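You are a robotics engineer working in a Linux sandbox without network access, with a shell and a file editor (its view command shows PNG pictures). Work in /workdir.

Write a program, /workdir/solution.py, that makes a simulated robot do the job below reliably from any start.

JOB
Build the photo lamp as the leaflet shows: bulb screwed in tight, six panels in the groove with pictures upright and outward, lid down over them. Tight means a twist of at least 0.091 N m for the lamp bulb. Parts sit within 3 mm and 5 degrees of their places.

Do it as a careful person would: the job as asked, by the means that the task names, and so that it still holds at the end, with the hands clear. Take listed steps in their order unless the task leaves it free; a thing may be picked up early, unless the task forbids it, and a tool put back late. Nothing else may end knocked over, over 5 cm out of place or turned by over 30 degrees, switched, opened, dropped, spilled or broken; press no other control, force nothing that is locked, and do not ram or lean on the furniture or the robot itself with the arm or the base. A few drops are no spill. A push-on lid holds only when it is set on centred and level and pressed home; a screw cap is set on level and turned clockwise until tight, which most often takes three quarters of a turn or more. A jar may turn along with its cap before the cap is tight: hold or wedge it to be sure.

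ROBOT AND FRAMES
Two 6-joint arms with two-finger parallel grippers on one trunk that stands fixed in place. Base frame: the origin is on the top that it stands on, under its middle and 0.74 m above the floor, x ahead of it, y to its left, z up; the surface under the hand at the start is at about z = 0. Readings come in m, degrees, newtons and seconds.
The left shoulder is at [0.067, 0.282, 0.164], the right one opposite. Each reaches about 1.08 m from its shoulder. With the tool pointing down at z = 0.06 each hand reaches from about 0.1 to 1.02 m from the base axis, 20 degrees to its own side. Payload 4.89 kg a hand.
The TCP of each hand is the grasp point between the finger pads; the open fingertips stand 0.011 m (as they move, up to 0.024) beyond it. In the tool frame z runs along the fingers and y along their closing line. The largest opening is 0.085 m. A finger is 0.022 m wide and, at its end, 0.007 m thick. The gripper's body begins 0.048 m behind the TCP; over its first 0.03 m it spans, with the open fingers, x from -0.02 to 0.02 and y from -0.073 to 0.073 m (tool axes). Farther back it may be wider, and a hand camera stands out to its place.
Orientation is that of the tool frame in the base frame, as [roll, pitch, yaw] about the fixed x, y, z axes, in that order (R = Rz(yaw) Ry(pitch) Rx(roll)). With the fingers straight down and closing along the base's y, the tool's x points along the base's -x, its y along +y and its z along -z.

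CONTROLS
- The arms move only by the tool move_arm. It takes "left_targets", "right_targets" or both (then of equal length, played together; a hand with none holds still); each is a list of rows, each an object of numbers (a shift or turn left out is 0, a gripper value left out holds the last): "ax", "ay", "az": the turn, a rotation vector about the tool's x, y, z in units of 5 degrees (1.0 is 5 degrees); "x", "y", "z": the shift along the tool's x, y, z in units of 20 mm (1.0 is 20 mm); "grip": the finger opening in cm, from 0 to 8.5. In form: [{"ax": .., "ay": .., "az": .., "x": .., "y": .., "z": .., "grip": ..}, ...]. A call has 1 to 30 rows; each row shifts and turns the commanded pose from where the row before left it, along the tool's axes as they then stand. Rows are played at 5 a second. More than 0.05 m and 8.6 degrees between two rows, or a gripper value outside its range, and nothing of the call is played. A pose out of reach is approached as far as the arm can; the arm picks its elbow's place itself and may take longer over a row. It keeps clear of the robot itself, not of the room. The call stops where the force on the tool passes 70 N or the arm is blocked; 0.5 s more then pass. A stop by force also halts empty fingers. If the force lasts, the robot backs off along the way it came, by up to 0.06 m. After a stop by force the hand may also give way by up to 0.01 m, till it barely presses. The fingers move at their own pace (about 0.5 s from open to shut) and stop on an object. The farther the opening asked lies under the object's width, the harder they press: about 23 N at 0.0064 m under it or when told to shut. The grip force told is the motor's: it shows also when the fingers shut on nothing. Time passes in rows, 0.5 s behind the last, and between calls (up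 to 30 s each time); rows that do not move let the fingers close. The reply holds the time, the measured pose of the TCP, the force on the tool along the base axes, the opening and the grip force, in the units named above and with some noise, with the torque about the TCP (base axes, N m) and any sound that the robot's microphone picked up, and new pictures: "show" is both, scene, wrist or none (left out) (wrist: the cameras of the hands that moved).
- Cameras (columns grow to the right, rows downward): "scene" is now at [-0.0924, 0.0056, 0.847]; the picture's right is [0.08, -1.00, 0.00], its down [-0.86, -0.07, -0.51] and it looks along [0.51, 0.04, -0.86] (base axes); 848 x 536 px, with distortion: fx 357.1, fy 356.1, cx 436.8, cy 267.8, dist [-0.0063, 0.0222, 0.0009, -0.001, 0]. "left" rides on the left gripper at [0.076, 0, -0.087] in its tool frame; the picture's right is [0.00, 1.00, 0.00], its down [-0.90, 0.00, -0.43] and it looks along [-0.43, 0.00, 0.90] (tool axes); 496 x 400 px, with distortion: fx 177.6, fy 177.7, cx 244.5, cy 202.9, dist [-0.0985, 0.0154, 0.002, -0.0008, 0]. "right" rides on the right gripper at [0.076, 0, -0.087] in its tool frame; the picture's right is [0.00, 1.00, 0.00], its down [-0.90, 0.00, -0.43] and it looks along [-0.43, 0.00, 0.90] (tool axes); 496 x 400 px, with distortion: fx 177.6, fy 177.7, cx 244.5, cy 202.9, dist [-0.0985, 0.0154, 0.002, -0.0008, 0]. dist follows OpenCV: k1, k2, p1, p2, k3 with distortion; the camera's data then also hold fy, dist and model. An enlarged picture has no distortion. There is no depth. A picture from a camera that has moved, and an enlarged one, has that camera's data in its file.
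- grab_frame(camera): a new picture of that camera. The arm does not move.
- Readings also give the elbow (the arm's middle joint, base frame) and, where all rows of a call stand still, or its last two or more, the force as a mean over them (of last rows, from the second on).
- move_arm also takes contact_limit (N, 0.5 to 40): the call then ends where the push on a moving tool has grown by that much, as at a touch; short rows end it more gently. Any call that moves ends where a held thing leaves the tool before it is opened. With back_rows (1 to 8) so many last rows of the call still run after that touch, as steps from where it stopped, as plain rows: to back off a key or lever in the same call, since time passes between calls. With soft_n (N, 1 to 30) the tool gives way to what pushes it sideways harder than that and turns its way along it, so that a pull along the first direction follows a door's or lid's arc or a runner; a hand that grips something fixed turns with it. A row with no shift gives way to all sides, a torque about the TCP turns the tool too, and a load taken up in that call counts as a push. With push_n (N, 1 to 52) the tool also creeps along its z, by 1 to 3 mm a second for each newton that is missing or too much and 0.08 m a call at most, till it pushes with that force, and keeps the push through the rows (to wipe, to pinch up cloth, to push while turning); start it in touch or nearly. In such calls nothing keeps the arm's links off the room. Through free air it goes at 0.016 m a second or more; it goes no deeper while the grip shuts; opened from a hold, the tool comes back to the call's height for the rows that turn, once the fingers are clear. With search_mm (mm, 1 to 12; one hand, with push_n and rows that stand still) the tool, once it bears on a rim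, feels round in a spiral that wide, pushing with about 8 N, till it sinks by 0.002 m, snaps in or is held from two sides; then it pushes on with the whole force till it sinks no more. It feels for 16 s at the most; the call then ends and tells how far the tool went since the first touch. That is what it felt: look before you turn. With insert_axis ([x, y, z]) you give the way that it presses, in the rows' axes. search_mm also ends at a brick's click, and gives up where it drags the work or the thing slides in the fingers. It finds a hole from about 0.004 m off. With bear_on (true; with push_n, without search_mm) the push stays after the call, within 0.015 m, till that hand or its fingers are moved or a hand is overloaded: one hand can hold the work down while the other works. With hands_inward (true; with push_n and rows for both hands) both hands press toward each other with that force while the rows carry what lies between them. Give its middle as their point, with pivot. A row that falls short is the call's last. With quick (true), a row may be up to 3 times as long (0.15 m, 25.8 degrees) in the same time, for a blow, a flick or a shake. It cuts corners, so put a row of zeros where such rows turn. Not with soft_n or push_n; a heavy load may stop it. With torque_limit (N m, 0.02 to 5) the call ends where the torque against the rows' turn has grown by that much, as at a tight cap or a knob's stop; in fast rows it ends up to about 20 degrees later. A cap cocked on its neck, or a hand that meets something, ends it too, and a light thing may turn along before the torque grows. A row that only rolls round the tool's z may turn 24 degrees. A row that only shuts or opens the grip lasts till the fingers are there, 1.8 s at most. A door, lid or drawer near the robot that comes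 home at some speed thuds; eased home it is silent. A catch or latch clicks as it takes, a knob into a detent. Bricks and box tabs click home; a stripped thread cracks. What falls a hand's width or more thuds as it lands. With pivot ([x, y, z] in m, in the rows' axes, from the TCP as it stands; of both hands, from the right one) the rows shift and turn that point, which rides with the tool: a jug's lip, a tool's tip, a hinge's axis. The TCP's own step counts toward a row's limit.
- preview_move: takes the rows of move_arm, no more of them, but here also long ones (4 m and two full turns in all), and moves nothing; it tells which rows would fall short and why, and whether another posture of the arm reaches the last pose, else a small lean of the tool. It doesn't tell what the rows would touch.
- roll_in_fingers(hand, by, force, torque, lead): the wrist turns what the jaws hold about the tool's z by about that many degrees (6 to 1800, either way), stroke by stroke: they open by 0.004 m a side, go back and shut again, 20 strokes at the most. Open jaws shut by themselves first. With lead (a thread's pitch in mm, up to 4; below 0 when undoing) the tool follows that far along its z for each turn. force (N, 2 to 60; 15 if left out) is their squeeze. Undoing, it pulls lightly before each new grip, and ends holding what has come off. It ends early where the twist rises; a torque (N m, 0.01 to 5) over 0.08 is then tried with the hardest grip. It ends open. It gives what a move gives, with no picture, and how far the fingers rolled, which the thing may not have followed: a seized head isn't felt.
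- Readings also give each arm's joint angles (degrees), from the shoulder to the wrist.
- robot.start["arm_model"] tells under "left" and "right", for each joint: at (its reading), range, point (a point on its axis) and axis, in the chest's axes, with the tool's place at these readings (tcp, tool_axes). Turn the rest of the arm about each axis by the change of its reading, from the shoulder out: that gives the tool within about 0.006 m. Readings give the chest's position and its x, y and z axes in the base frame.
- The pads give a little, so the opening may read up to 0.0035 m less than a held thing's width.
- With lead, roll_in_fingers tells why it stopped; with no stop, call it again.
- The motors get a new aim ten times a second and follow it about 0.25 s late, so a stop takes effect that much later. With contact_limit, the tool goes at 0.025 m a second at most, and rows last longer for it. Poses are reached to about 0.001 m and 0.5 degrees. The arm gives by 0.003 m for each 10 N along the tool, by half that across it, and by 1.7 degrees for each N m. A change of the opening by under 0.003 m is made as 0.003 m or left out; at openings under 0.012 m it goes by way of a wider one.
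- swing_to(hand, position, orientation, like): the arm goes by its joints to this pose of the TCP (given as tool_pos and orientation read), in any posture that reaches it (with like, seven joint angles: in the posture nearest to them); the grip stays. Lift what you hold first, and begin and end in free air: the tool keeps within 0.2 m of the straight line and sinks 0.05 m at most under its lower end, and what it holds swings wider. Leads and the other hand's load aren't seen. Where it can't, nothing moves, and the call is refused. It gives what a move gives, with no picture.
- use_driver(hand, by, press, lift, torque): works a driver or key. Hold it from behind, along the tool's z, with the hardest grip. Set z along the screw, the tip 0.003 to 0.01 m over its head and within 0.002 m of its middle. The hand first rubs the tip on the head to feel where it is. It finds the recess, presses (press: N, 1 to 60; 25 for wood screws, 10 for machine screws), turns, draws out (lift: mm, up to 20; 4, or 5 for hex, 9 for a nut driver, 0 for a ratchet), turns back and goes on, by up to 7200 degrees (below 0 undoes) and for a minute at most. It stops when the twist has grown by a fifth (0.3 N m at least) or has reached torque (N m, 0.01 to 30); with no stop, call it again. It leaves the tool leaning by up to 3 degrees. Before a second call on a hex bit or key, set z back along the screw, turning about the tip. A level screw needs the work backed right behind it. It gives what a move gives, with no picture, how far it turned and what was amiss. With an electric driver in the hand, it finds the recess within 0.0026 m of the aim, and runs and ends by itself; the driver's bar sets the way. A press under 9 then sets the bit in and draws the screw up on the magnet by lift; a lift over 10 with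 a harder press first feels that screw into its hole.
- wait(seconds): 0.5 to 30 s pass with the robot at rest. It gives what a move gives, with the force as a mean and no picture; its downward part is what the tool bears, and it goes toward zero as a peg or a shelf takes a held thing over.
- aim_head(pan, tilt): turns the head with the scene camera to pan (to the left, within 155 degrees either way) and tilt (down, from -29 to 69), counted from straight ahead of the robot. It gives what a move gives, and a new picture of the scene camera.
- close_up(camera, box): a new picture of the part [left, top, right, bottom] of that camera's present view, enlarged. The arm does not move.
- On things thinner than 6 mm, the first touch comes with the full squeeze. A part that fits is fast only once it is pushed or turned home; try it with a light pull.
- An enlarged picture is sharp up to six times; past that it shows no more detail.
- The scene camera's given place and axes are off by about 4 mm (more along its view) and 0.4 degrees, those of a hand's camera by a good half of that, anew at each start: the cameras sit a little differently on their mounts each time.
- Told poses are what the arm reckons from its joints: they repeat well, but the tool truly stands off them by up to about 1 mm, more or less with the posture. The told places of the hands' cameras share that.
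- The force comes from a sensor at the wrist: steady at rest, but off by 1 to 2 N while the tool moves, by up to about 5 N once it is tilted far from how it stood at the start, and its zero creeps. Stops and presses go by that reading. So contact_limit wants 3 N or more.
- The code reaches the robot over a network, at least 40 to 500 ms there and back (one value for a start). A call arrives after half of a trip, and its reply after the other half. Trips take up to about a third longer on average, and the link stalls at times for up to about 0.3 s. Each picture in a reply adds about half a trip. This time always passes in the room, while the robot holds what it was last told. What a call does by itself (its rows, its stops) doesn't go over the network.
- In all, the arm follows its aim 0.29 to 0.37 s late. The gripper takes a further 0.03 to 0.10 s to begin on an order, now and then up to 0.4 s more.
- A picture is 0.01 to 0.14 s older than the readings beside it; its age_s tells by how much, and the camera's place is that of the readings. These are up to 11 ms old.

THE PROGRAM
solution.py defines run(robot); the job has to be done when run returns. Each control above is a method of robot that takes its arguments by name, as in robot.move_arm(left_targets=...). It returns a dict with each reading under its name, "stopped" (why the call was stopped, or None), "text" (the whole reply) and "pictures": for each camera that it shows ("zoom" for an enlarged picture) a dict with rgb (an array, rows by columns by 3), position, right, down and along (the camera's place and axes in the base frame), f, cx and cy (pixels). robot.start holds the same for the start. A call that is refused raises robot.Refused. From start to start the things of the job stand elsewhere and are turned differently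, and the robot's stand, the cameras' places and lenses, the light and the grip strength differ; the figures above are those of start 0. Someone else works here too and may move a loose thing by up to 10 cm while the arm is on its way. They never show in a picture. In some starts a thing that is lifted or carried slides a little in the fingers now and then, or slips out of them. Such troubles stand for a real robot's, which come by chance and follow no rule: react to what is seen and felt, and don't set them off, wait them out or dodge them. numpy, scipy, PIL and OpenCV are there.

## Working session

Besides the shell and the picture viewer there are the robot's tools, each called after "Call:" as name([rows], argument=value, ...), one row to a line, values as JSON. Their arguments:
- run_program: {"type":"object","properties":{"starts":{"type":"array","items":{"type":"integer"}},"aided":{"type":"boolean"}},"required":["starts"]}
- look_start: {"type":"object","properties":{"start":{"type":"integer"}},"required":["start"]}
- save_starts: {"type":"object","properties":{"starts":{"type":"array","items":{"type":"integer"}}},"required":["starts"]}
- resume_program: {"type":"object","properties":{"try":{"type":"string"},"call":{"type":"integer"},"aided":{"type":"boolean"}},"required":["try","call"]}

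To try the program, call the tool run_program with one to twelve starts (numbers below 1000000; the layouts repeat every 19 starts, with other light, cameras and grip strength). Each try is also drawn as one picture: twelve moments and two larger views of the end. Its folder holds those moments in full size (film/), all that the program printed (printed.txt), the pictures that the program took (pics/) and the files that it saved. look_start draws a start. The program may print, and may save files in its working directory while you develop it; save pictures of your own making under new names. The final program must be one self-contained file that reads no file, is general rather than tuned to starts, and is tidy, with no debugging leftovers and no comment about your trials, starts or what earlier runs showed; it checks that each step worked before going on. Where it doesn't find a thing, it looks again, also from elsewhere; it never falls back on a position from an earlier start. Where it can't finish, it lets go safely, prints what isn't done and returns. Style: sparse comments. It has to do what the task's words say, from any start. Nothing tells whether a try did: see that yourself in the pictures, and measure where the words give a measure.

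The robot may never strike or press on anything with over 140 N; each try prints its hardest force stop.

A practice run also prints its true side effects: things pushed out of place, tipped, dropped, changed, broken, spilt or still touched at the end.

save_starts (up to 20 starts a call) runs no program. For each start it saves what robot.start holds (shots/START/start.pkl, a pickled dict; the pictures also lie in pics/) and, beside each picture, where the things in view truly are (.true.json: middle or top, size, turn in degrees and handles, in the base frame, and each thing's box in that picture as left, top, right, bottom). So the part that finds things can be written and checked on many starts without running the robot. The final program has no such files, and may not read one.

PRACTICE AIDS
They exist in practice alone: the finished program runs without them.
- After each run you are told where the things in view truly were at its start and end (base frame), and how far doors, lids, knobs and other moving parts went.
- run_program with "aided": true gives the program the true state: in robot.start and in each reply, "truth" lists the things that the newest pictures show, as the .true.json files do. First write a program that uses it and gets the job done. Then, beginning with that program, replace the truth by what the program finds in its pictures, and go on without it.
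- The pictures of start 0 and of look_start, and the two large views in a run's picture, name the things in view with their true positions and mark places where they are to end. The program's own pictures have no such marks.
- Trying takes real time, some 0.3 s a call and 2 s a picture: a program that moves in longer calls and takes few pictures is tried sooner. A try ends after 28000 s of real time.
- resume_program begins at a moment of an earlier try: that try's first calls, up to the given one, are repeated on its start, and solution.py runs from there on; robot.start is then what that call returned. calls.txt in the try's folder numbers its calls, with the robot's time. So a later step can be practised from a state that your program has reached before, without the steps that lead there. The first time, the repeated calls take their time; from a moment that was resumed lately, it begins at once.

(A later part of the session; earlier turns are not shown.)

```bash
cd /workdir; wc -l src/*; cat src/10_core.py src/20_arm.py
```

```text
  300 src/10_core.py
  191 src/20_arm.py
  316 src/30_see.py
  199 src/40_bench.py
  224 src/50_bulb.py
  107 src/60_panels.py
   27 src/70_lid.py
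   41 src/90_dev.py
 1405 total
"""Builds the photo lamp: bulb, six panels, lid."""
import cv2
import numpy as np
from scipy.ndimage import gaussian_filter1d, map_coordinates
from scipy.optimize import least_squares
from scipy.spatial.distance import cdist
from scipy.spatial.transform import Rotation

# Sizes of the parts, in metres. Hexagons are given by their apothem.
PLATE, PLATE_Z, RIM = 0.0535, 0.024, 0.0646
GROOVE, GROOVE_Z = 0.0559, 0.012
SOCKET_Z = 0.040
PANEL = np.array([0.0590, 0.004, 0.090])
BOARD_Z, HOLDER_Z = 0.009, 0.023
HOLDERS = [np.array([x, y, 0.0]) for y in (-0.05, 0.05) for x in (0.055, 0.0, -0.055)]
BULB_R, BULB_LENGTH, COLLAR, DOME, PITCH = 0.013, 0.066, 0.018, 0.053, 0.0028
BULB_HOME = 0.027
LID_TOP, KNOB_TOP, KNOB_R = 0.012, 0.034, 0.0125

X, Y, Z = np.eye(3)


class Trouble(Exception):
    """A step did not work."""


# ---------------------------------------------------------------- geometry

def unit(v):
    return v / np.linalg.norm(v, axis=-1, keepdims=True)


def turn(vector):
    return Rotation.from_rotvec(vector, degrees=True).as_matrix()


def turn_of(R):
    return Rotation.from_matrix(R).as_rotvec(degrees=True)


def pose(p=(0, 0, 0), R=np.eye(3)):
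    T = np.eye(4)
    T[:3, :3], T[:3, 3] = R, p
    return T


def flat(x, y, yaw, z=0.0):
    return pose([x, y, z], turn(yaw * Z))


def nudge(T, step):
    """T shifted (m) and turned (degrees) in its own axes."""
    return T @ pose(step[:3], turn(step[3:6]))


def shifted(T, d):
    return pose(d) @ T


def apply(T, P):
    return np.asarray(P) @ T[:3, :3].T + T[:3, 3]


def inv(T):
    return np.linalg.inv(T)


def heading(v):
    return np.degrees(np.arctan2(v[1], v[0]))


def angle(a, b):
    return np.degrees(np.arccos(np.clip(unit(a) @ unit(b), -1, 1)))


def wrap(a, period=360.0):
    return (a + period / 2) % period - period / 2


def gap(A, B):
    """Distance and angle between two poses."""
    return np.linalg.norm(A[:3, 3] - B[:3, 3]), np.linalg.norm(turn_of(A[:3, :3].T @ B[:3, :3]))


def downward(p, yaw):
    """Tool pose with the fingers down; the camera is on the side opposite to the heading yaw."""
    return pose(p, turn(yaw * Z) @ np.diag([-1.0, 1.0, -1.0]))


def corners(low, high):
    return np.array([[x, y, z] for x in (low[0], high[0]) for y in (low[1], high[1]) for z in (low[2], high[2])])


def segment(a, b, count, margin=0.08):
    """Points and tangents along a straight edge."""
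    a, b = np.asarray(a, float), np.asarray(b, float)
    s = np.linspace(margin, 1 - margin, count)[:, None]
    return np.c_[a + s * (b - a), np.tile(unit(b - a), (count, 1))]


def hexagon(apothem, z):
    a = np.radians(60 * np.arange(6))
    return np.c_[np.cos(a), np.sin(a), 0 * a] * apothem / np.cos(np.pi / 6) + z * Z


def outline(points, count):
    return np.vstack([segment(a, b, count) for a, b in zip(points, np.roll(points, -1, 0))])


def circle(radius, z, count):
    a = np.linspace(0, 2 * np.pi, count, endpoint=False)
    return np.c_[radius * np.cos(a), radius * np.sin(a), z + 0 * a, -np.sin(a), np.cos(a), 0 * a]


def rectangle(a, b, z):
    return np.array([[a, b, z], [-a, b, z], [-a, -b, z], [a, -b, z]])


def grid(*ranges):
    return np.stack(np.meshgrid(*ranges, indexing="ij"), -1).reshape(-1, len(ranges))


def steps(limit, step):
    count = int(round(limit / step))
    return step * np.arange(-count, count + 1)


def placed(T, edges):
    return np.c_[apply(T, edges[:, :3]), edges[:, 3:6] @ T[:3, :3].T]


def beads(a, b, radius):
    """Balls (x, y, z, radius) along a line."""
    a, b = np.asarray(a, float), np.asarray(b, float)
    s = np.linspace(0, 1, int(np.linalg.norm(b - a) / max(0.7 * radius, 0.012)) + 2)[:, None]
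    return np.c_[a + s * (b - a), np.full(len(s), radius)]


def carried(T, balls):
    return np.c_[apply(T, balls[:, :3]), balls[:, 3]]


# ---------------------------------------------------------------- pictures

def brightness(rgb):
    return np.log(rgb.mean(-1) + 8)


def darkness(rgb):
    return -brightness(rgb)


def whiteness(rgb):
    return np.log(rgb[..., 2] + 8)


def woodiness(rgb):
    return np.log((rgb[..., 0] + 8) / (rgb[..., 2] + 8))


def slopes(image, blur, knee):
    """The gradient, with lengths that level off at 1 beyond `knee`."""
    image = cv2.GaussianBlur(image.astype(np.float32), (0, 0), blur)
    g = np.dstack([cv2.Sobel(image, cv2.CV_32F, 1, 0), cv2.Sobel(image, cv2.CV_32F, 0, 1)]) / 8
    return g / (np.linalg.norm(g, axis=2, keepdims=True) + knee)


class View:
    """A picture with its camera. The hulls of the hand (`own`) and of things (`hidden`) cover what lies behind them."""

    def __init__(self, picture, mount=np.zeros(6), tool=None):
        self.rgb = np.asarray(picture["rgb"], np.float32)
        self.size = np.array(self.rgb.shape[1::-1])
        axes = np.c_[picture["right"], picture["down"], picture["along"]]
        self.told = pose(picture["position"], Rotation.from_matrix(axes).as_matrix())
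        self.focal = np.array([picture["f"], picture.get("fy", picture["f"])])
        self.centre = np.array([picture["cx"], picture["cy"]])
        self.dist = picture.get("dist")
        self.tool = tool
        self.own, self.hidden = [], []
        self.remount(mount)

    def remount(self, mount):
        self.T = nudge(self.told, mount)
        self.eye = self.T[:3, 3]

    def pixels(self, P):
        c = (np.asarray(P) - self.eye) @ self.T[:3, :3]
        xy = c[..., :2] / np.maximum(c[..., 2:], 1e-3)
        if self.dist is not None:
            k1, k2, p1, p2, k3 = self.dist
            xy = np.clip(xy, -3, 3)
            x, y = xy[..., 0], xy[..., 1]
            r = x * x + y * y
            g = 1 + r * (k1 + r * (k2 + r * k3))
            xy = np.stack([x * g + 2 * p1 * x * y + p2 * (r + 2 * x * x),
                           y * g + 2 * p2 * x * y + p1 * (r + 2 * y * y)], -1)
        return xy * self.focal + self.centre

    def cover(self, hulls):
        mask = np.zeros(self.rgb.shape[:2], np.uint8)
        for hull in hulls:
            uv = np.clip(self.pixels(hull), -8000, 8000).round().astype(np.int32)
            cv2.fillConvexPoly(mask, cv2.convexHull(uv), 1)
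        return mask

    def free(self):
        mask = cv2.dilate(self.cover(self.own + self.hidden), np.ones((5, 5), np.uint8)) == 0
        mask[:3], mask[-3:], mask[:, :3], mask[:, -3:] = False, False, False, False
        return mask

    def sees(self, P):
        uv = np.clip(self.pixels(P).round(), 0, self.size - 1).astype(int)
        return self.free()[uv[..., 1], uv[..., 0]]

    def sample(self, uv, image=None):
        image = self.rgb if image is None else image
        at = [uv[..., 1], uv[..., 0]]
        return np.stack([map_coordinates(image[..., k], at, order=1, mode="nearest")
                         for k in range(image.shape[2])], -1)

    def colours(self, P):
        return self.sample(self.pixels(P))

    def plan(self, middle, half, step):
        """The level plane through `middle` seen from above: colours, visibility and places."""
        a, b = (np.arange(-h, h + step / 2, step) for h in np.broadcast_to(half, 2))
        P = np.stack(np.broadcast_arrays(a[None, :], b[:, None], 0.0), -1) + middle
        uv = self.pixels(P).astype(np.float32)
        scale = step * self.focal[0] / np.linalg.norm(middle - self.eye)
        image = cv2.GaussianBlur(self.rgb, (0, 0), max(0.4 * scale, 0.5))
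        return cv2.remap(image, uv[..., 0], uv[..., 1], cv2.INTER_LINEAR, borderMode=cv2.BORDER_REPLICATE), self.sees(P), P

    def best_shift(self, shapes, shifts, channel, blur):
        """Tries each wire shape at each shift on the gradient of a channel: (score, shape's index, shift)."""
        field = slopes(channel(self.rgb), blur, 0.03 / blur) * self.free()[..., None]
        best = (-1.0, 0, shifts[0])
        for k, edges in enumerate(shapes):
            P = edges[None, :, :3] + shifts[:, None]
            uv = self.pixels(P)
            along = unit(self.pixels(P + 1e-4 * edges[:, 3:6]) - uv + 1e-9)
            u, v = np.moveaxis(np.clip(uv.round(), 0, self.size - 1).astype(int), -1, 0)
            score = (field[v, u, 0] * along[..., 1] - field[v, u, 1] * along[..., 0]).mean(1)
            if score.max() > best[0]:
                best = (score.max(), k, shifts[score.argmax()])
        return best

    def edges(self, edges, signs, reach, channel=None):
        """Finds the strongest edge across each model edge point, within `reach` pixels.

        Sign 1 wants the side left of the tangent brighter, -1 darker, 0 takes any change of colour."""
        uv = self.pixels(edges[:, :3])
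        along = unit(self.pixels(edges[:, :3] + 1e-4 * edges[:, 3:6]) - uv + 1e-9)
        across = np.c_[along[:, 1], -along[:, 0]]
        s = np.arange(-reach - 2, reach + 2.01, 0.5)
        line = uv[:, None] + s[None, :, None] * across[:, None]
        profile = sum(self.sample(line + k * along[:, None]) for k in (-1.5, 0, 1.5)) / 3
        if channel is not None:
            profile = 100 * channel(profile)[..., None]
        slope = 2 * gaussian_filter1d(profile, 1.8, axis=1, order=1, mode="nearest")
        signs = np.broadcast_to(signs, len(edges))[:, None]
        strength = np.where(signs == 0, np.sqrt((slope ** 2).mean(2)), signs * slope.mean(2))
        k = (strength[:, 4:-4] * (1 - 0.4 * (s[4:-4] / reach) ** 2)).argmax(1) + 4
        rows = np.arange(len(k))
        a, b, c = strength[rows, k - 1], strength[rows, k], strength[rows, k + 1]
        offset = s[k] + 0.5 * np.clip(0.5 * (a - c) / np.minimum(a - 2 * b + c, -1e-6), -1, 1)
        seen = self.sees(edges[:, :3])
        found = seen & (b > 0.8 + 0.015 * profile[rows, k].mean(1))
        return uv + offset[:, None] * across, across, found, seen


class Fit:
    """Least squares of a wire model on the edges of some views.

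    model(x, view) gives edge points with tangents, and their signs; `slack` is how far x may stray from zero."""

    def __init__(self, views, model, slack, reaches=(8, 4, 2), channel=None):
        slack = np.asarray(slack, float)
        scaled = np.zeros(len(slack))
        for reach in reaches:
            hits = [view.edges(*model(scaled * slack, view), reach, channel) for view in views]

            def misses(s):
                return [((view.pixels(model(s * slack, view)[0][:, :3]) - uv) * across).sum(1)[found]
                        for view, (uv, across, found, _) in zip(views, hits)]

            def residuals(s):
                r = np.concatenate(misses(s)) / (0.2 * reach)
                return np.r_[np.sign(r) * np.sqrt(np.log1p(r * r)), s]

            scaled = least_squares(residuals, scaled, max_nfev=15, ftol=1e-4).x
        self.x = scaled * slack
        self.seen = [hit[3] for hit in hits]
        self.good = [hit[2].copy() for hit in hits]
        for good, miss in zip(self.good, misses(scaled)):
            good[good] = np.abs(miss) < 1.0
        self.count = sum(good.sum() for good in self.good)
        self.share = self.count / max(sum(seen.sum() for seen in self.seen), 1)


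# ---------------------------------------------------------------- arms

CAMERA = pose([0.076, 0, -0.087], np.c_[Y, unit(np.array([-0.902, 0, -0.431])), unit(np.array([-0.431, 0, 0.902]))])

HAND = np.vstack([beads(-0.242 * Z, -0.10 * Z, 0.045), beads([0, -0.05, -0.063], [0, 0.05, -0.063], 0.025),
                  beads([0.04, 0, -0.11], [0.078, 0, -0.09], 0.028)])
FINGERS = beads([0, -0.04, -0.005], [0, 0.04, -0.005], 0.025)
LINK_RADII = 0.06, 0.065, 0.05, 0.05, 0.05


def finger_hulls(width):
    """Convex pieces of the gripper, in tool axes."""
    tip = 0.0245 - 0.0135 * (width / 0.085) ** 2
    half = width / 2
    pieces = [corners([-0.02, -0.073, -0.078], [0.02, 0.073, -0.048])]
    for side in (1, -1):
        pad = corners([-0.012, half, tip - 0.04], [0.012, half + 0.009, tip + 0.001])
        link = np.vstack([corners([-0.016, half + 0.005, tip - 0.04], [0.016, half + 0.022, tip - 0.018]),
                          corners([-0.02, 0.012, -0.07], [0.02, 0.05 + 0.6 * half, -0.05])])
        pieces += [pad * [1, side, 1], link * [1, side, 1]]
    return pieces


def route(A, B, spin=0.0, step=0.04, swing=8.0):
    """Poses on the straight way from A to B, with `spin` more degrees about the tool's z."""
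    normal = np.cross(A[:3, 2], B[:3, 2])
    lean = angle(A[:3, 2], B[:3, 2]) * unit(normal + 1e-12)
    roll = heading((turn(lean) @ A[:3, :3]).T @ B[:3, 0]) + spin
    shift = B[:3, 3] - A[:3, 3]
    count = int(np.ceil(max(np.linalg.norm(shift) / step, np.hypot(np.linalg.norm(lean), roll) / swing, 1) - 1e-9))
    return [pose(A[:3, 3] + s * shift, turn(s * lean) @ A[:3, :3] @ turn(s * roll * Z))
            for s in np.arange(1, count + 1) / count]


def rows_of(start, poses):
    rows = []
    for A, B in zip([start] + poses, poses):
        D = inv(A) @ B
        values = np.r_[D[:3, 3] / 0.02, turn_of(D[:3, :3]) / 5]
        rows.append(dict(zip(("x", "y", "z", "ax", "ay", "az"), map(float, values))))
    return rows


class Arm:
    def __init__(self, robot, name, readings):
        self.robot, self.name, self.readings = robot, name, readings
        self.side = 1 if name == "left" else -1
        chest = np.array(readings["chest position"])
        self.root = chest + robot.start["arm_model"][name]["point"][0]
        self.lens = robot.start["pictures"][name]
        self.mount = np.zeros(6)
        self.calibrated = False
        self.load = self.held = None
        self.aim = self.tool

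    def read(self, what):
        return self.readings[f"{self.name}_{what}"]

    @property
    def tool(self):
        return pose(self.read("tool_pos"), Rotation.from_euler("xyz", self.read("orientation"), degrees=True).as_matrix())

    @property
    def width(self):
        return self.read("grip_width")

    def solve(self, T):
        """Joint angles (base, shoulder, elbow, pitch, bend, roll) and link points for a tool pose, or None."""
        mirror = np.array([1, -self.side, 1])
        z, x = T[:3, 2] * mirror, T[:3, 0] * mirror
        wrist = (T[:3, 3] - self.root) * mirror - 0.242 * z
        radius = np.hypot(*wrist[:2])
        if radius < 0.14:
            return None
        base = heading(wrist) - np.degrees(np.arcsin(0.134 / radius))
        ahead, inward = turn(base * Z).T[:2]
        link = unit(np.cross(z, inward))
        hub = wrist - 0.1 * link - 0.127 * inward
        length = np.hypot(hub @ ahead, hub[2])
        if not 0.13 < length < 0.81:
            return None
        elbow = np.degrees(np.arccos((length ** 2 - 0.425 ** 2 - 0.392 ** 2) / (2 * 0.425 * 0.392)))
        lift = np.arctan2(hub @ ahead, hub[2]) - np.arccos((length ** 2 + 0.425 ** 2 - 0.392 ** 2) / (2 * 0.425 * length))
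        pitch = np.degrees(lift) + elbow + 90 - np.degrees(np.arctan2(link @ ahead, link[2]))
        roll = np.degrees(np.arctan2(np.cross(-link, x) @ z, -link @ x))
        joints = np.array([base, np.degrees(lift), elbow, wrap(pitch - 100) + 100, angle(z, inward), roll])
        knee = 0.425 * (np.sin(lift) * ahead + np.cos(lift) * Z)
        points = np.array([0.138 * inward, knee + 0.138 * inward, knee, hub, wrist - 0.1 * link, wrist])
        return joints, points * mirror + self.root

    def body(self, T):
        """Balls that fill the arm and the hand, without the fingers."""
        solution = self.solve(T)
        if solution is None:
            return carried(T, HAND)
        points = solution[1]
        links = [beads(a, b, radius) for a, b, radius in zip(points, points[1:], LINK_RADII)]
        return np.vstack([beads(self.root, 1.15 * points[0] - 0.15 * self.root, 0.075), *links, carried(T, HAND)])

    def room(self, T, obstacles, extra=np.zeros((0, 4))):
        """The distance to each obstacle and, last, to the bench; `extra` balls ride with the tool."""
        balls = np.vstack([self.body(T), carried(T, extra)])
        distances = (cdist(balls[:, :3], obstacles[:, :3]) - balls[:, 3:]).min(0) - obstacles[:, 3]
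        return np.r_[distances, (balls[:, 2] - balls[:, 3]).min()]

    def reaches(self, T, spare=0.0):
        solution = self.solve(T)
        low, high = np.array([[-165, -92, 8, -60, 15, -172], [165, 108, 162, 268, 165, 172]])
        return solution is not None and bool(np.all((solution[0] > low + spare) & (solution[0] < high - spare)))

    def can_follow(self, start, poses):
        if not all(self.reaches(T) for T in poses):
            return False
        solutions = [solution[0] for solution in map(self.solve, [start] + poses) if solution]
        return len(solutions) < 2 or np.abs(np.diff(solutions, axis=0)).max() < 60

    def way(self, stops, **pace):
        """Poses through these stops that keep the joints in range, or None."""
        poses = []
        for A, B in zip(stops, stops[1:]):
            if len(stops) > 2 and np.allclose(A, B):
                continue
            legs = (route(A, B, spin, **pace) for spin in (0, 360, -360))
            leg = next((leg for leg in legs if self.can_follow(A, leg)), None)
            if leg is None:
                return None
            poses += leg
        return poses

    def send(self, rows, **options):
        reply = self.robot.move_arm(**{self.name + "_targets": rows}, **options)
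        self.readings.update(reply)
        return reply["stopped"]

    def follow(self, poses, grip=None, **options):
        """Plays the poses; returns why the arm stopped, or None."""
        for k in range(0, len(poses), 30):
            part = poses[k:k + 30]
            rows = rows_of(self.aim, part)
            if grip is not None and k == 0:
                rows[0]["grip"] = 100 * grip
            stopped = self.send(rows, **options)
            self.aim = self.tool if stopped else part[-1]
            if stopped:
                return stopped
        return None

    def play(self, poses, grip=None):
        stopped = self.follow(poses, grip)
        if stopped:
            raise Trouble(stopped)

    def move(self, goal, grip=None, step=0.02):
        self.play(route(self.aim, goal, step=step), grip)

    def rebase(self):
        """In free air the tool is where it was told to be."""
        if gap(self.tool, self.aim)[0] > 0.002:
            self.aim = self.tool

    def settle(self, goal, step=0.02):
        """Moves to the goal, allowing for how far the tool now stands off its aim."""
        self.move(goal @ inv(self.tool) @ self.aim, step=step)

    def feel(self, goal, force=5.0, step=0.004):
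        """Goes towards the goal till it touches something; tells whether it did."""
        stopped = self.follow(route(self.aim, goal, step=step), contact_limit=force)
        return stopped is not None

    def grip(self, width):
        self.send([{"grip": 100 * width}])

    def look(self, points=None):
        """A picture of the hand's camera: whole, or enlarged so that it holds these points."""
        if points is None:
            picture = self.robot.grab_frame(camera=self.name)["pictures"][self.name]
        else:
            lens = View(self.lens)
            lens.told = self.tool @ CAMERA
            lens.remount(self.mount)
            uv = lens.pixels(points)
            low, high = np.clip([uv.min(0) - 4, uv.max(0) + 4], 0, lens.size)
            half = np.maximum((high - low) / 2, [42, 34])
            middle = np.clip((low + high) / 2, half, lens.size - half)
            box = [int(v) for v in np.r_[middle - half, middle + half]]
            picture = self.robot.close_up(camera=self.name, box=box)["pictures"]["zoom"]
        view = View(picture, self.mount, self.tool)
        view.own = [apply(view.tool, hull) for hull in finger_hulls(self.width)]
        return view
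```

```bash
cd /workdir; cat src/30_see.py
```

```text
# ---------------------------------------------------------------- finding the parts

BENCH = np.array([0.33, -0.08, 0.0]), np.array([0.30, 0.66])


def peaks(score, count, radius):
    score = score.copy()
    for _ in range(count):
        i, j = np.unravel_index(score.argmax(), score.shape)
        yield i, j
        cv2.circle(score, (int(j), int(i)), int(radius), -9.0, -1)


def vote(view, channel, edges, z, yaws, count=3, area=BENCH, step=0.002):
    """The best places (score, pose) for a level outline whose left side is high in the channel."""
    rgb, seen, P = view.plan(area[0] * [1, 1, 0] + z * Z, area[1], step)
    field = slopes(channel(rgb), 1.0, 0.03) * seen[..., None]
    half = int(np.linalg.norm(edges[:, :2], axis=1).max() / step) + 2
    best, which = np.full(seen.shape, -9, np.float32), np.zeros(seen.shape)
    for yaw in yaws:
        e = placed(flat(0, 0, yaw), edges)
        j, i = (e[:, :2] / step + half).round().astype(int).T
        score = 0
        for k, weights in enumerate((-e[:, 4], e[:, 3])):
            kernel = np.zeros((2 * half + 1,) * 2, np.float32)
            np.add.at(kernel, (i, j), weights / len(e))
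            score = score + cv2.filter2D(field[..., k], -1, kernel, borderType=cv2.BORDER_CONSTANT)
        which[score > best] = yaw
        best = np.maximum(best, score)
    return [(best[i, j], flat(*P[i, j, :2], which[i, j])) for i, j in peaks(best, count, 0.04 / step)]


def slid(T, x):
    return nudge(T, [x[0], x[1], 0, 0, 0, x[2]])


def silhouette(edges, low, eye):
    """Of an upright prism with these top edges: the lower edge of each side that faces the eye, else the upper one."""
    facing = ((eye - edges[:, :3]) * np.cross(edges[:, 3:6], Z)).sum(1) > 0
    edges = edges.copy()
    edges[facing, 2] = low
    return edges


def reverse(edges):
    return edges * [1, 1, 1, -1, -1, -1]


def nearest_match(view, T, edges, channel, spread=0.016, swing=6):
    """The place near T where these edges of a thing on the bench fit best."""
    pixel = np.linalg.norm(view.eye - T[:3, 3]) / view.focal[0]
    poses = [slid(T, [0, 0, yaw]) for yaw in steps(swing, 2)]
    shifts = grid(steps(spread, 0.001), steps(spread, 0.001), [0.0])
    _, k, shift = view.best_shift([placed(P, edges) for P in poses], shifts, channel, max(1.0, 0.0007 / pixel))
    return shifted(poses[k], shift)


def same_way(T, like, period):
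    """T turned by a multiple of its symmetry to lie closest to `like`."""
    off = heading(T[:3, :3].T @ like[:3, 0])
    return T @ flat(0, 0, off - wrap(off, period))


# The base: origin on the bench, x towards a corner.

PLATE_EDGES = outline(hexagon(PLATE, PLATE_Z), 20)
RIM_EDGES = outline(hexagon(RIM, PLATE_Z), 14)


def base_hull(B, top=PLATE_Z):
    return apply(B, np.vstack([hexagon(RIM + 0.002, 0), hexagon(RIM + 0.002, top)]))


def groove(B, face):
    """Where a panel's foot belongs; y points outward."""
    return B @ flat(0, 0, 30 + 60 * face) @ flat(GROOVE, 0, -90, GROOVE_Z)


def base_outline(B, eye):
    return np.vstack([PLATE_EDGES, reverse(silhouette(RIM_EDGES, 0, apply(inv(B), eye)))])


def fit_base(view, B, slack=(0.002, 0.002, 2), reaches=(5, 3, 2)):
    edges = base_outline(B, view.eye)
    fit = Fit([view], lambda x, _: (placed(slid(B, x), edges), 1), slack, reaches)
    return slid(B, fit.x), fit


def base_guesses(view, area=BENCH):
    edges = np.vstack([PLATE_EDGES, reverse(RIM_EDGES)])
    return [B for score, B in vote(view, brightness, edges, PLATE_Z, steps(30, 3), 4, area) if score > 0.2]


def find_base(view, area=BENCH):
    for B in base_guesses(view, area):
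        B, fit = fit_base(view, B, reaches=(max(3, view.focal[0] / 60), 3, 2))
        if fit.good[0][:len(PLATE_EDGES)].mean() > 0.6:
            return B
    return None


def calibrate(views, bases):
    """The camera's true seat on the hand, from views of the base: (mount, base, miss in pixels)."""
    tips = hexagon(PLATE, PLATE_Z)
    seen = []
    for view, B in zip(views, bases):
        B = same_way(B, bases[0], 60)
        fit = Fit([view], lambda x, _: (placed(nudge(B, x), PLATE_EDGES), 1), [0.005] * 3 + [3] * 3, (5, 3, 2))
        seen.append(view.pixels(apply(nudge(B, fit.x), tips)))
    scale = np.array([0.003] * 3 + [0.5] * 3 + [0.02, 0.02, 5])

    def residuals(s):
        x = s * scale
        for view in views:
            view.remount(x[:6])
        P = apply(slid(bases[0], x[6:]), tips)
        return np.r_[np.concatenate([(view.pixels(P) - uv).ravel() for view, uv in zip(views, seen)]) / 0.4, s]

    s = least_squares(residuals, np.zeros(9)).x
    miss = 0.4 * np.sqrt(np.mean(residuals(s)[:-9] ** 2))
    return s[:6] * scale[:6], slid(bases[0], s[6:] * scale[6:]), miss


def switch_face(views, B):
    """The side of the base that bears the red switch."""
    patch = grid(steps(0.006, 0.001), [0.0095, 0.011], np.arange(-0.006, 0.006, 0.001))
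    redness = np.zeros(6)
    for face in range(6):
        P = apply(groove(B, face), patch)
        for view in views:
            r, g, b = view.colours(P).T + 6
            redness[face] = max(redness[face], np.percentile(np.log(r / np.maximum(g, b)) * view.sees(P), 85))
    return int(redness.argmax())


# The panel board: origin on the bench, x across the panels.

BOARD_EDGES = outline(rectangle(0.075, 0.098, BOARD_Z), 24)
HOLDER_EDGES = np.vstack([outline(rectangle(0.0088, 0.0355, HOLDER_Z) + h, 7) for h in HOLDERS])


def board_hull(D):
    return apply(D, corners([-0.075, -0.098, 0], [0.075, 0.098, 0.1]))


def holder(D, k):
    """The foot of the panel in holder k; y points to the board's front."""
    return D @ flat(*HOLDERS[k][:2], 90, BOARD_Z)


def track_board(view, D):
    eye = apply(inv(D), view.eye)
    edges = np.vstack([silhouette(BOARD_EDGES, 0, eye), reverse(silhouette(HOLDER_EDGES, BOARD_Z, eye))])
    D = nearest_match(view, D, edges, woodiness)
    fit = Fit([view], lambda x, _: (placed(slid(D, x), edges), 1), (0.002, 0.002, 2), (4, 2), woodiness)
    return slid(D, fit.x), fit


def find_board(view, area=BENCH):
    edges = np.vstack([BOARD_EDGES, reverse(HOLDER_EDGES[np.abs(HOLDER_EDGES[:, 4]) > 0.5])])
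    for score, D in vote(view, woodiness, edges, BOARD_Z + 0.004, steps(90, 3), area=area):
        D, fit = track_board(view, D)
        if score > 0.2 and fit.share > 0.45:
            return D
    return None


# A panel: origin at the middle of its foot, z up, y through the picture.

def panel_hull(T, play=0.0, low=0.0):
    """With `play`, it takes in how far the top may lean."""
    return apply(T, np.vstack([rectangle(PANEL[0] / 2, 0.002, low), rectangle(PANEL[0] / 2 + play / 2, 0.002 + play, PANEL[2])]))


def panel_foot(view, T, spread=0.014):
    """A held panel shows edge-on, as a plain strip that ends at its foot: T, slid along its width to suit."""
    side = np.sign(apply(inv(T), view.eye)[0])
    tick = 0.25 * np.linalg.norm(view.eye - T[:3, 3]) / view.focal[0]
    s = steps(spread, tick)
    strip = np.array([view.colours(apply(T, np.outer(side * (PANEL[0] / 2 + s), X) + y * Y)) for y in (-0.001, 0, 0.001)])
    strip /= strip[:, :16].mean() + 20
    change = 4 * np.linalg.norm(gaussian_filter1d(strip, 4, axis=1, order=1, mode="nearest"), axis=2).mean(0)
    clutter = np.cumsum(np.maximum(change - 0.02, 0)) / 4
    k = np.argmax(np.log1p(change[16:] / 0.02) - 12 * clutter[:-16]) + 16
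    return T @ pose(side * s[k] * X) if change[k] > 0.02 else None


def panel_sideways(view, T):
    """T, leaning in the fingers as the long edges of that strip show."""
    x = np.sign(apply(inv(T), view.eye)[0]) * PANEL[0] / 2
    edges = np.vstack([segment([x, y, 0], [x, y, 0.06], 30, 0.03) for y in (-0.002, 0.002)])
    top = pose(PANEL[2] * Z)

    def leaning(x):
        return nudge(T @ top, [0, x[0], 0, x[1], 0, 0]) @ inv(top)

    fit = Fit([view], lambda x, _: (placed(leaning(x), edges), 0), [0.0003, 0.5], (4, 2))
    print("sideways", fit.x, fit.share, fit.count)
    return leaning(fit.x) if fit.share > 0.5 else T


# The lid: origin at the middle of its lower edge, x towards a corner.

LID_EDGES = outline(hexagon(RIM, LID_TOP), 16)


def lid_hull(T):
    return apply(T, np.vstack([hexagon(RIM + 0.001, 0), hexagon(RIM + 0.001, LID_TOP), KNOB_TOP * Z]))


def fit_lid(views, T, slack=(0.005, 0.005, 0.005, 6, 6, 3), reaches=(12, 6, 3, 2)):
    shapes = {id(view): np.vstack([silhouette(LID_EDGES, 0, apply(inv(T), view.eye)), circle(0.011, KNOB_TOP, 24)]) for view in views}
    signs = np.r_[-np.ones(len(LID_EDGES)), np.zeros(24)]
    fit = Fit(views, lambda x, view: (placed(nudge(T, x), shapes[id(view)]), signs), slack, reaches)
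    return nudge(T, fit.x), fit


def find_lid(view, area=BENCH):
    score, T = vote(view, darkness, LID_EDGES, BOARD_Z + LID_TOP, steps(30, 3), 1, area)[0]
    return shifted(T, BOARD_Z * Z) if score > 0.5 else None


# The bulb: origin at the tip of its thread, z towards the dome.

def bulb_hull(T):
    rings = ((0.004, 0), (0.0135, 0.015), (0.0135, 0.058), (0.007, BULB_LENGTH + 0.001))
    return apply(T, np.vstack([circle(r, z, 12)[:, :3] for r, z in rings]))


def bulb_outline(T, eye):
    """Its silhouette in its own axes, running anticlockwise as the eye sees it."""
    eye = apply(inv(T), eye)
    near = np.hypot(*eye[:2])
    facing = flat(0, 0, heading(eye))
    edge = np.arccos(min(BULB_R / max(near, 1e-6), 0.9))
    x, y = BULB_R * np.cos(edge), BULB_R * np.sin(edge)
    parts = [segment([x, y, COLLAR], [x, y, DOME], 16), segment([x, -y, DOME], [x, -y, COLLAR], 16)]

    sight = np.array([near, 0, eye[2] - DOME])
    toward, sine = unit(sight), BULB_R / np.linalg.norm(sight)
    up = np.cross(toward, Y)
    a = np.linspace(0.15, np.pi - 0.15, 20)[:, None]
    rim = 0.985 * BULB_R * (sine * toward + np.sqrt(1 - sine ** 2) * (np.cos(a) * Y + np.sin(a) * up))
    parts.append(np.c_[DOME * Z + rim, np.cos(a) * up - np.sin(a) * Y])

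    slant = np.degrees(np.arctan2(near, eye[2] - COLLAR))
    radius, z, side = (BULB_R, COLLAR, 1) if slant < 35 else (0.0095, 0.013, 1 if slant < 90 else -1)
    a = np.linspace(-1.0, 1.0, 10)
    parts.append(np.c_[side * radius * np.cos(a), radius * np.sin(a), z + 0 * a, -side * np.sin(a), np.cos(a), 0 * a])
    return placed(facing, np.vstack(parts))


def fit_bulb(views, T, slack, reaches=(8, 4, 2)):
    """slack is for shifts along and turns about the bulb's axes; the turns are about its middle."""
    def moved(x):
        return nudge(T @ pose(0.035 * Z), np.r_[x, 0]) @ pose(-0.035 * Z)

    shapes = {id(view): bulb_outline(T, view.eye) for view in views}
    fit = Fit(views, lambda x, view: (placed(moved(x), shapes[id(view)]), 0), slack, reaches)
    return moved(fit.x), fit


def lying_bulb(middle, yaw):
    """x points down, z along the heading yaw."""
    axis = turn(yaw * Z) @ X
    return pose(middle - 0.04 * axis, np.c_[-Z, np.cross(axis, -Z), axis])


def white_spots(view, count=5):
    """Middles of white patches about as wide as the bulb, clearest first."""
    step = 0.002
    rgb, seen, P = view.plan(BENCH[0] + (BOARD_Z + BULB_R) * Z, BENCH[1], step)
    white = whiteness(rgb)
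    small, large = (cv2.morphologyEx(white, cv2.MORPH_OPEN, cv2.getStructuringElement(cv2.MORPH_ELLIPSE, (k, k)))
                    for k in (9, 23))
    score = cv2.GaussianBlur((small - large) * (small - np.median(white[seen]) > 0) * seen, (0, 0), 4)
    return [P[i, j] for i, j in peaks(score, count, 0.045 / step) if score[i, j] > 0.06]


def find_bulb(view, spot, spread=0.018):
    """The bulb near a spot of the picture, lying or standing in its ring: (score, pose), or None."""
    def at(z):
        return view.eye + (spot - view.eye) * (z - view.eye[2]) / (spot[2] - view.eye[2])

    shifts = grid(steps(spread, 0.002), steps(spread, 0.002), [0.0])
    blur = max(1.0, 0.0012 * view.focal[0] / np.linalg.norm(spot - view.eye))
    lying = [lying_bulb(at(BOARD_Z + BULB_R), yaw) for yaw in range(0, 360, 10)]
    first = lying[view.best_shift([placed(T, bulb_outline(T, view.eye)) for T in lying], shifts, whiteness, blur)[1]]
    middle, yaw = apply(first, 0.04 * Z), heading(first[:3, 2])
    guesses = [(lying_bulb(middle, yaw + flip), [0.004, 0.004, 0.004, 8, 1]) for flip in (0, 180)]
    guesses.append((pose(at(0.05) - 0.04 * Z), [0.004, 0.004, 0.001, 2, 2]))
    results = []
    for T, slack in guesses:
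        shape = placed(T, bulb_outline(T, view.eye))
        T = shifted(T, view.best_shift([shape], shifts, whiteness, blur)[2])
        T, fit = fit_bulb([view], T, slack, (3 * blur, 1.5 * blur, 2))
        score = view.best_shift([placed(T, bulb_outline(T, view.eye))], np.zeros((1, 3)), whiteness, 1.5)[0]
        body, thread = (np.median(brightness(view.colours(apply(T, grid(steps(0.003, 0.003), steps(0.003, 0.003), z)))))
                        for z in ([0.03, 0.04, 0.05], [0.003, 0.005, 0.007]))
        if T[2, 2] < 0.7:
            score += 0.3 * np.clip(body - thread - 0.35, -1, 0)
        results.append((score * (0.5 + 0.5 * fit.share), T))
    return max(results, key=lambda result: result[0])


# The leaflet: origin at the middle of its foot, x to its back.

def leaflet_points(T, step=0.02):
    y, z = grid(steps(0.22, step), np.arange(0, 0.281, step)).T
    return apply(T, np.c_[0.4 * z, y, z])


def find_leaflet(view):
    foot = segment(0.21 * Y, -0.21 * Y, 100, 0)
    score, T = vote(view, brightness, foot, 0.0, steps(36, 1.5), 1, (np.array([0.46, -0.1, 0]), [0.16, 0.6]), 0.004)[0]
    return T if score > 0.4 else None
```

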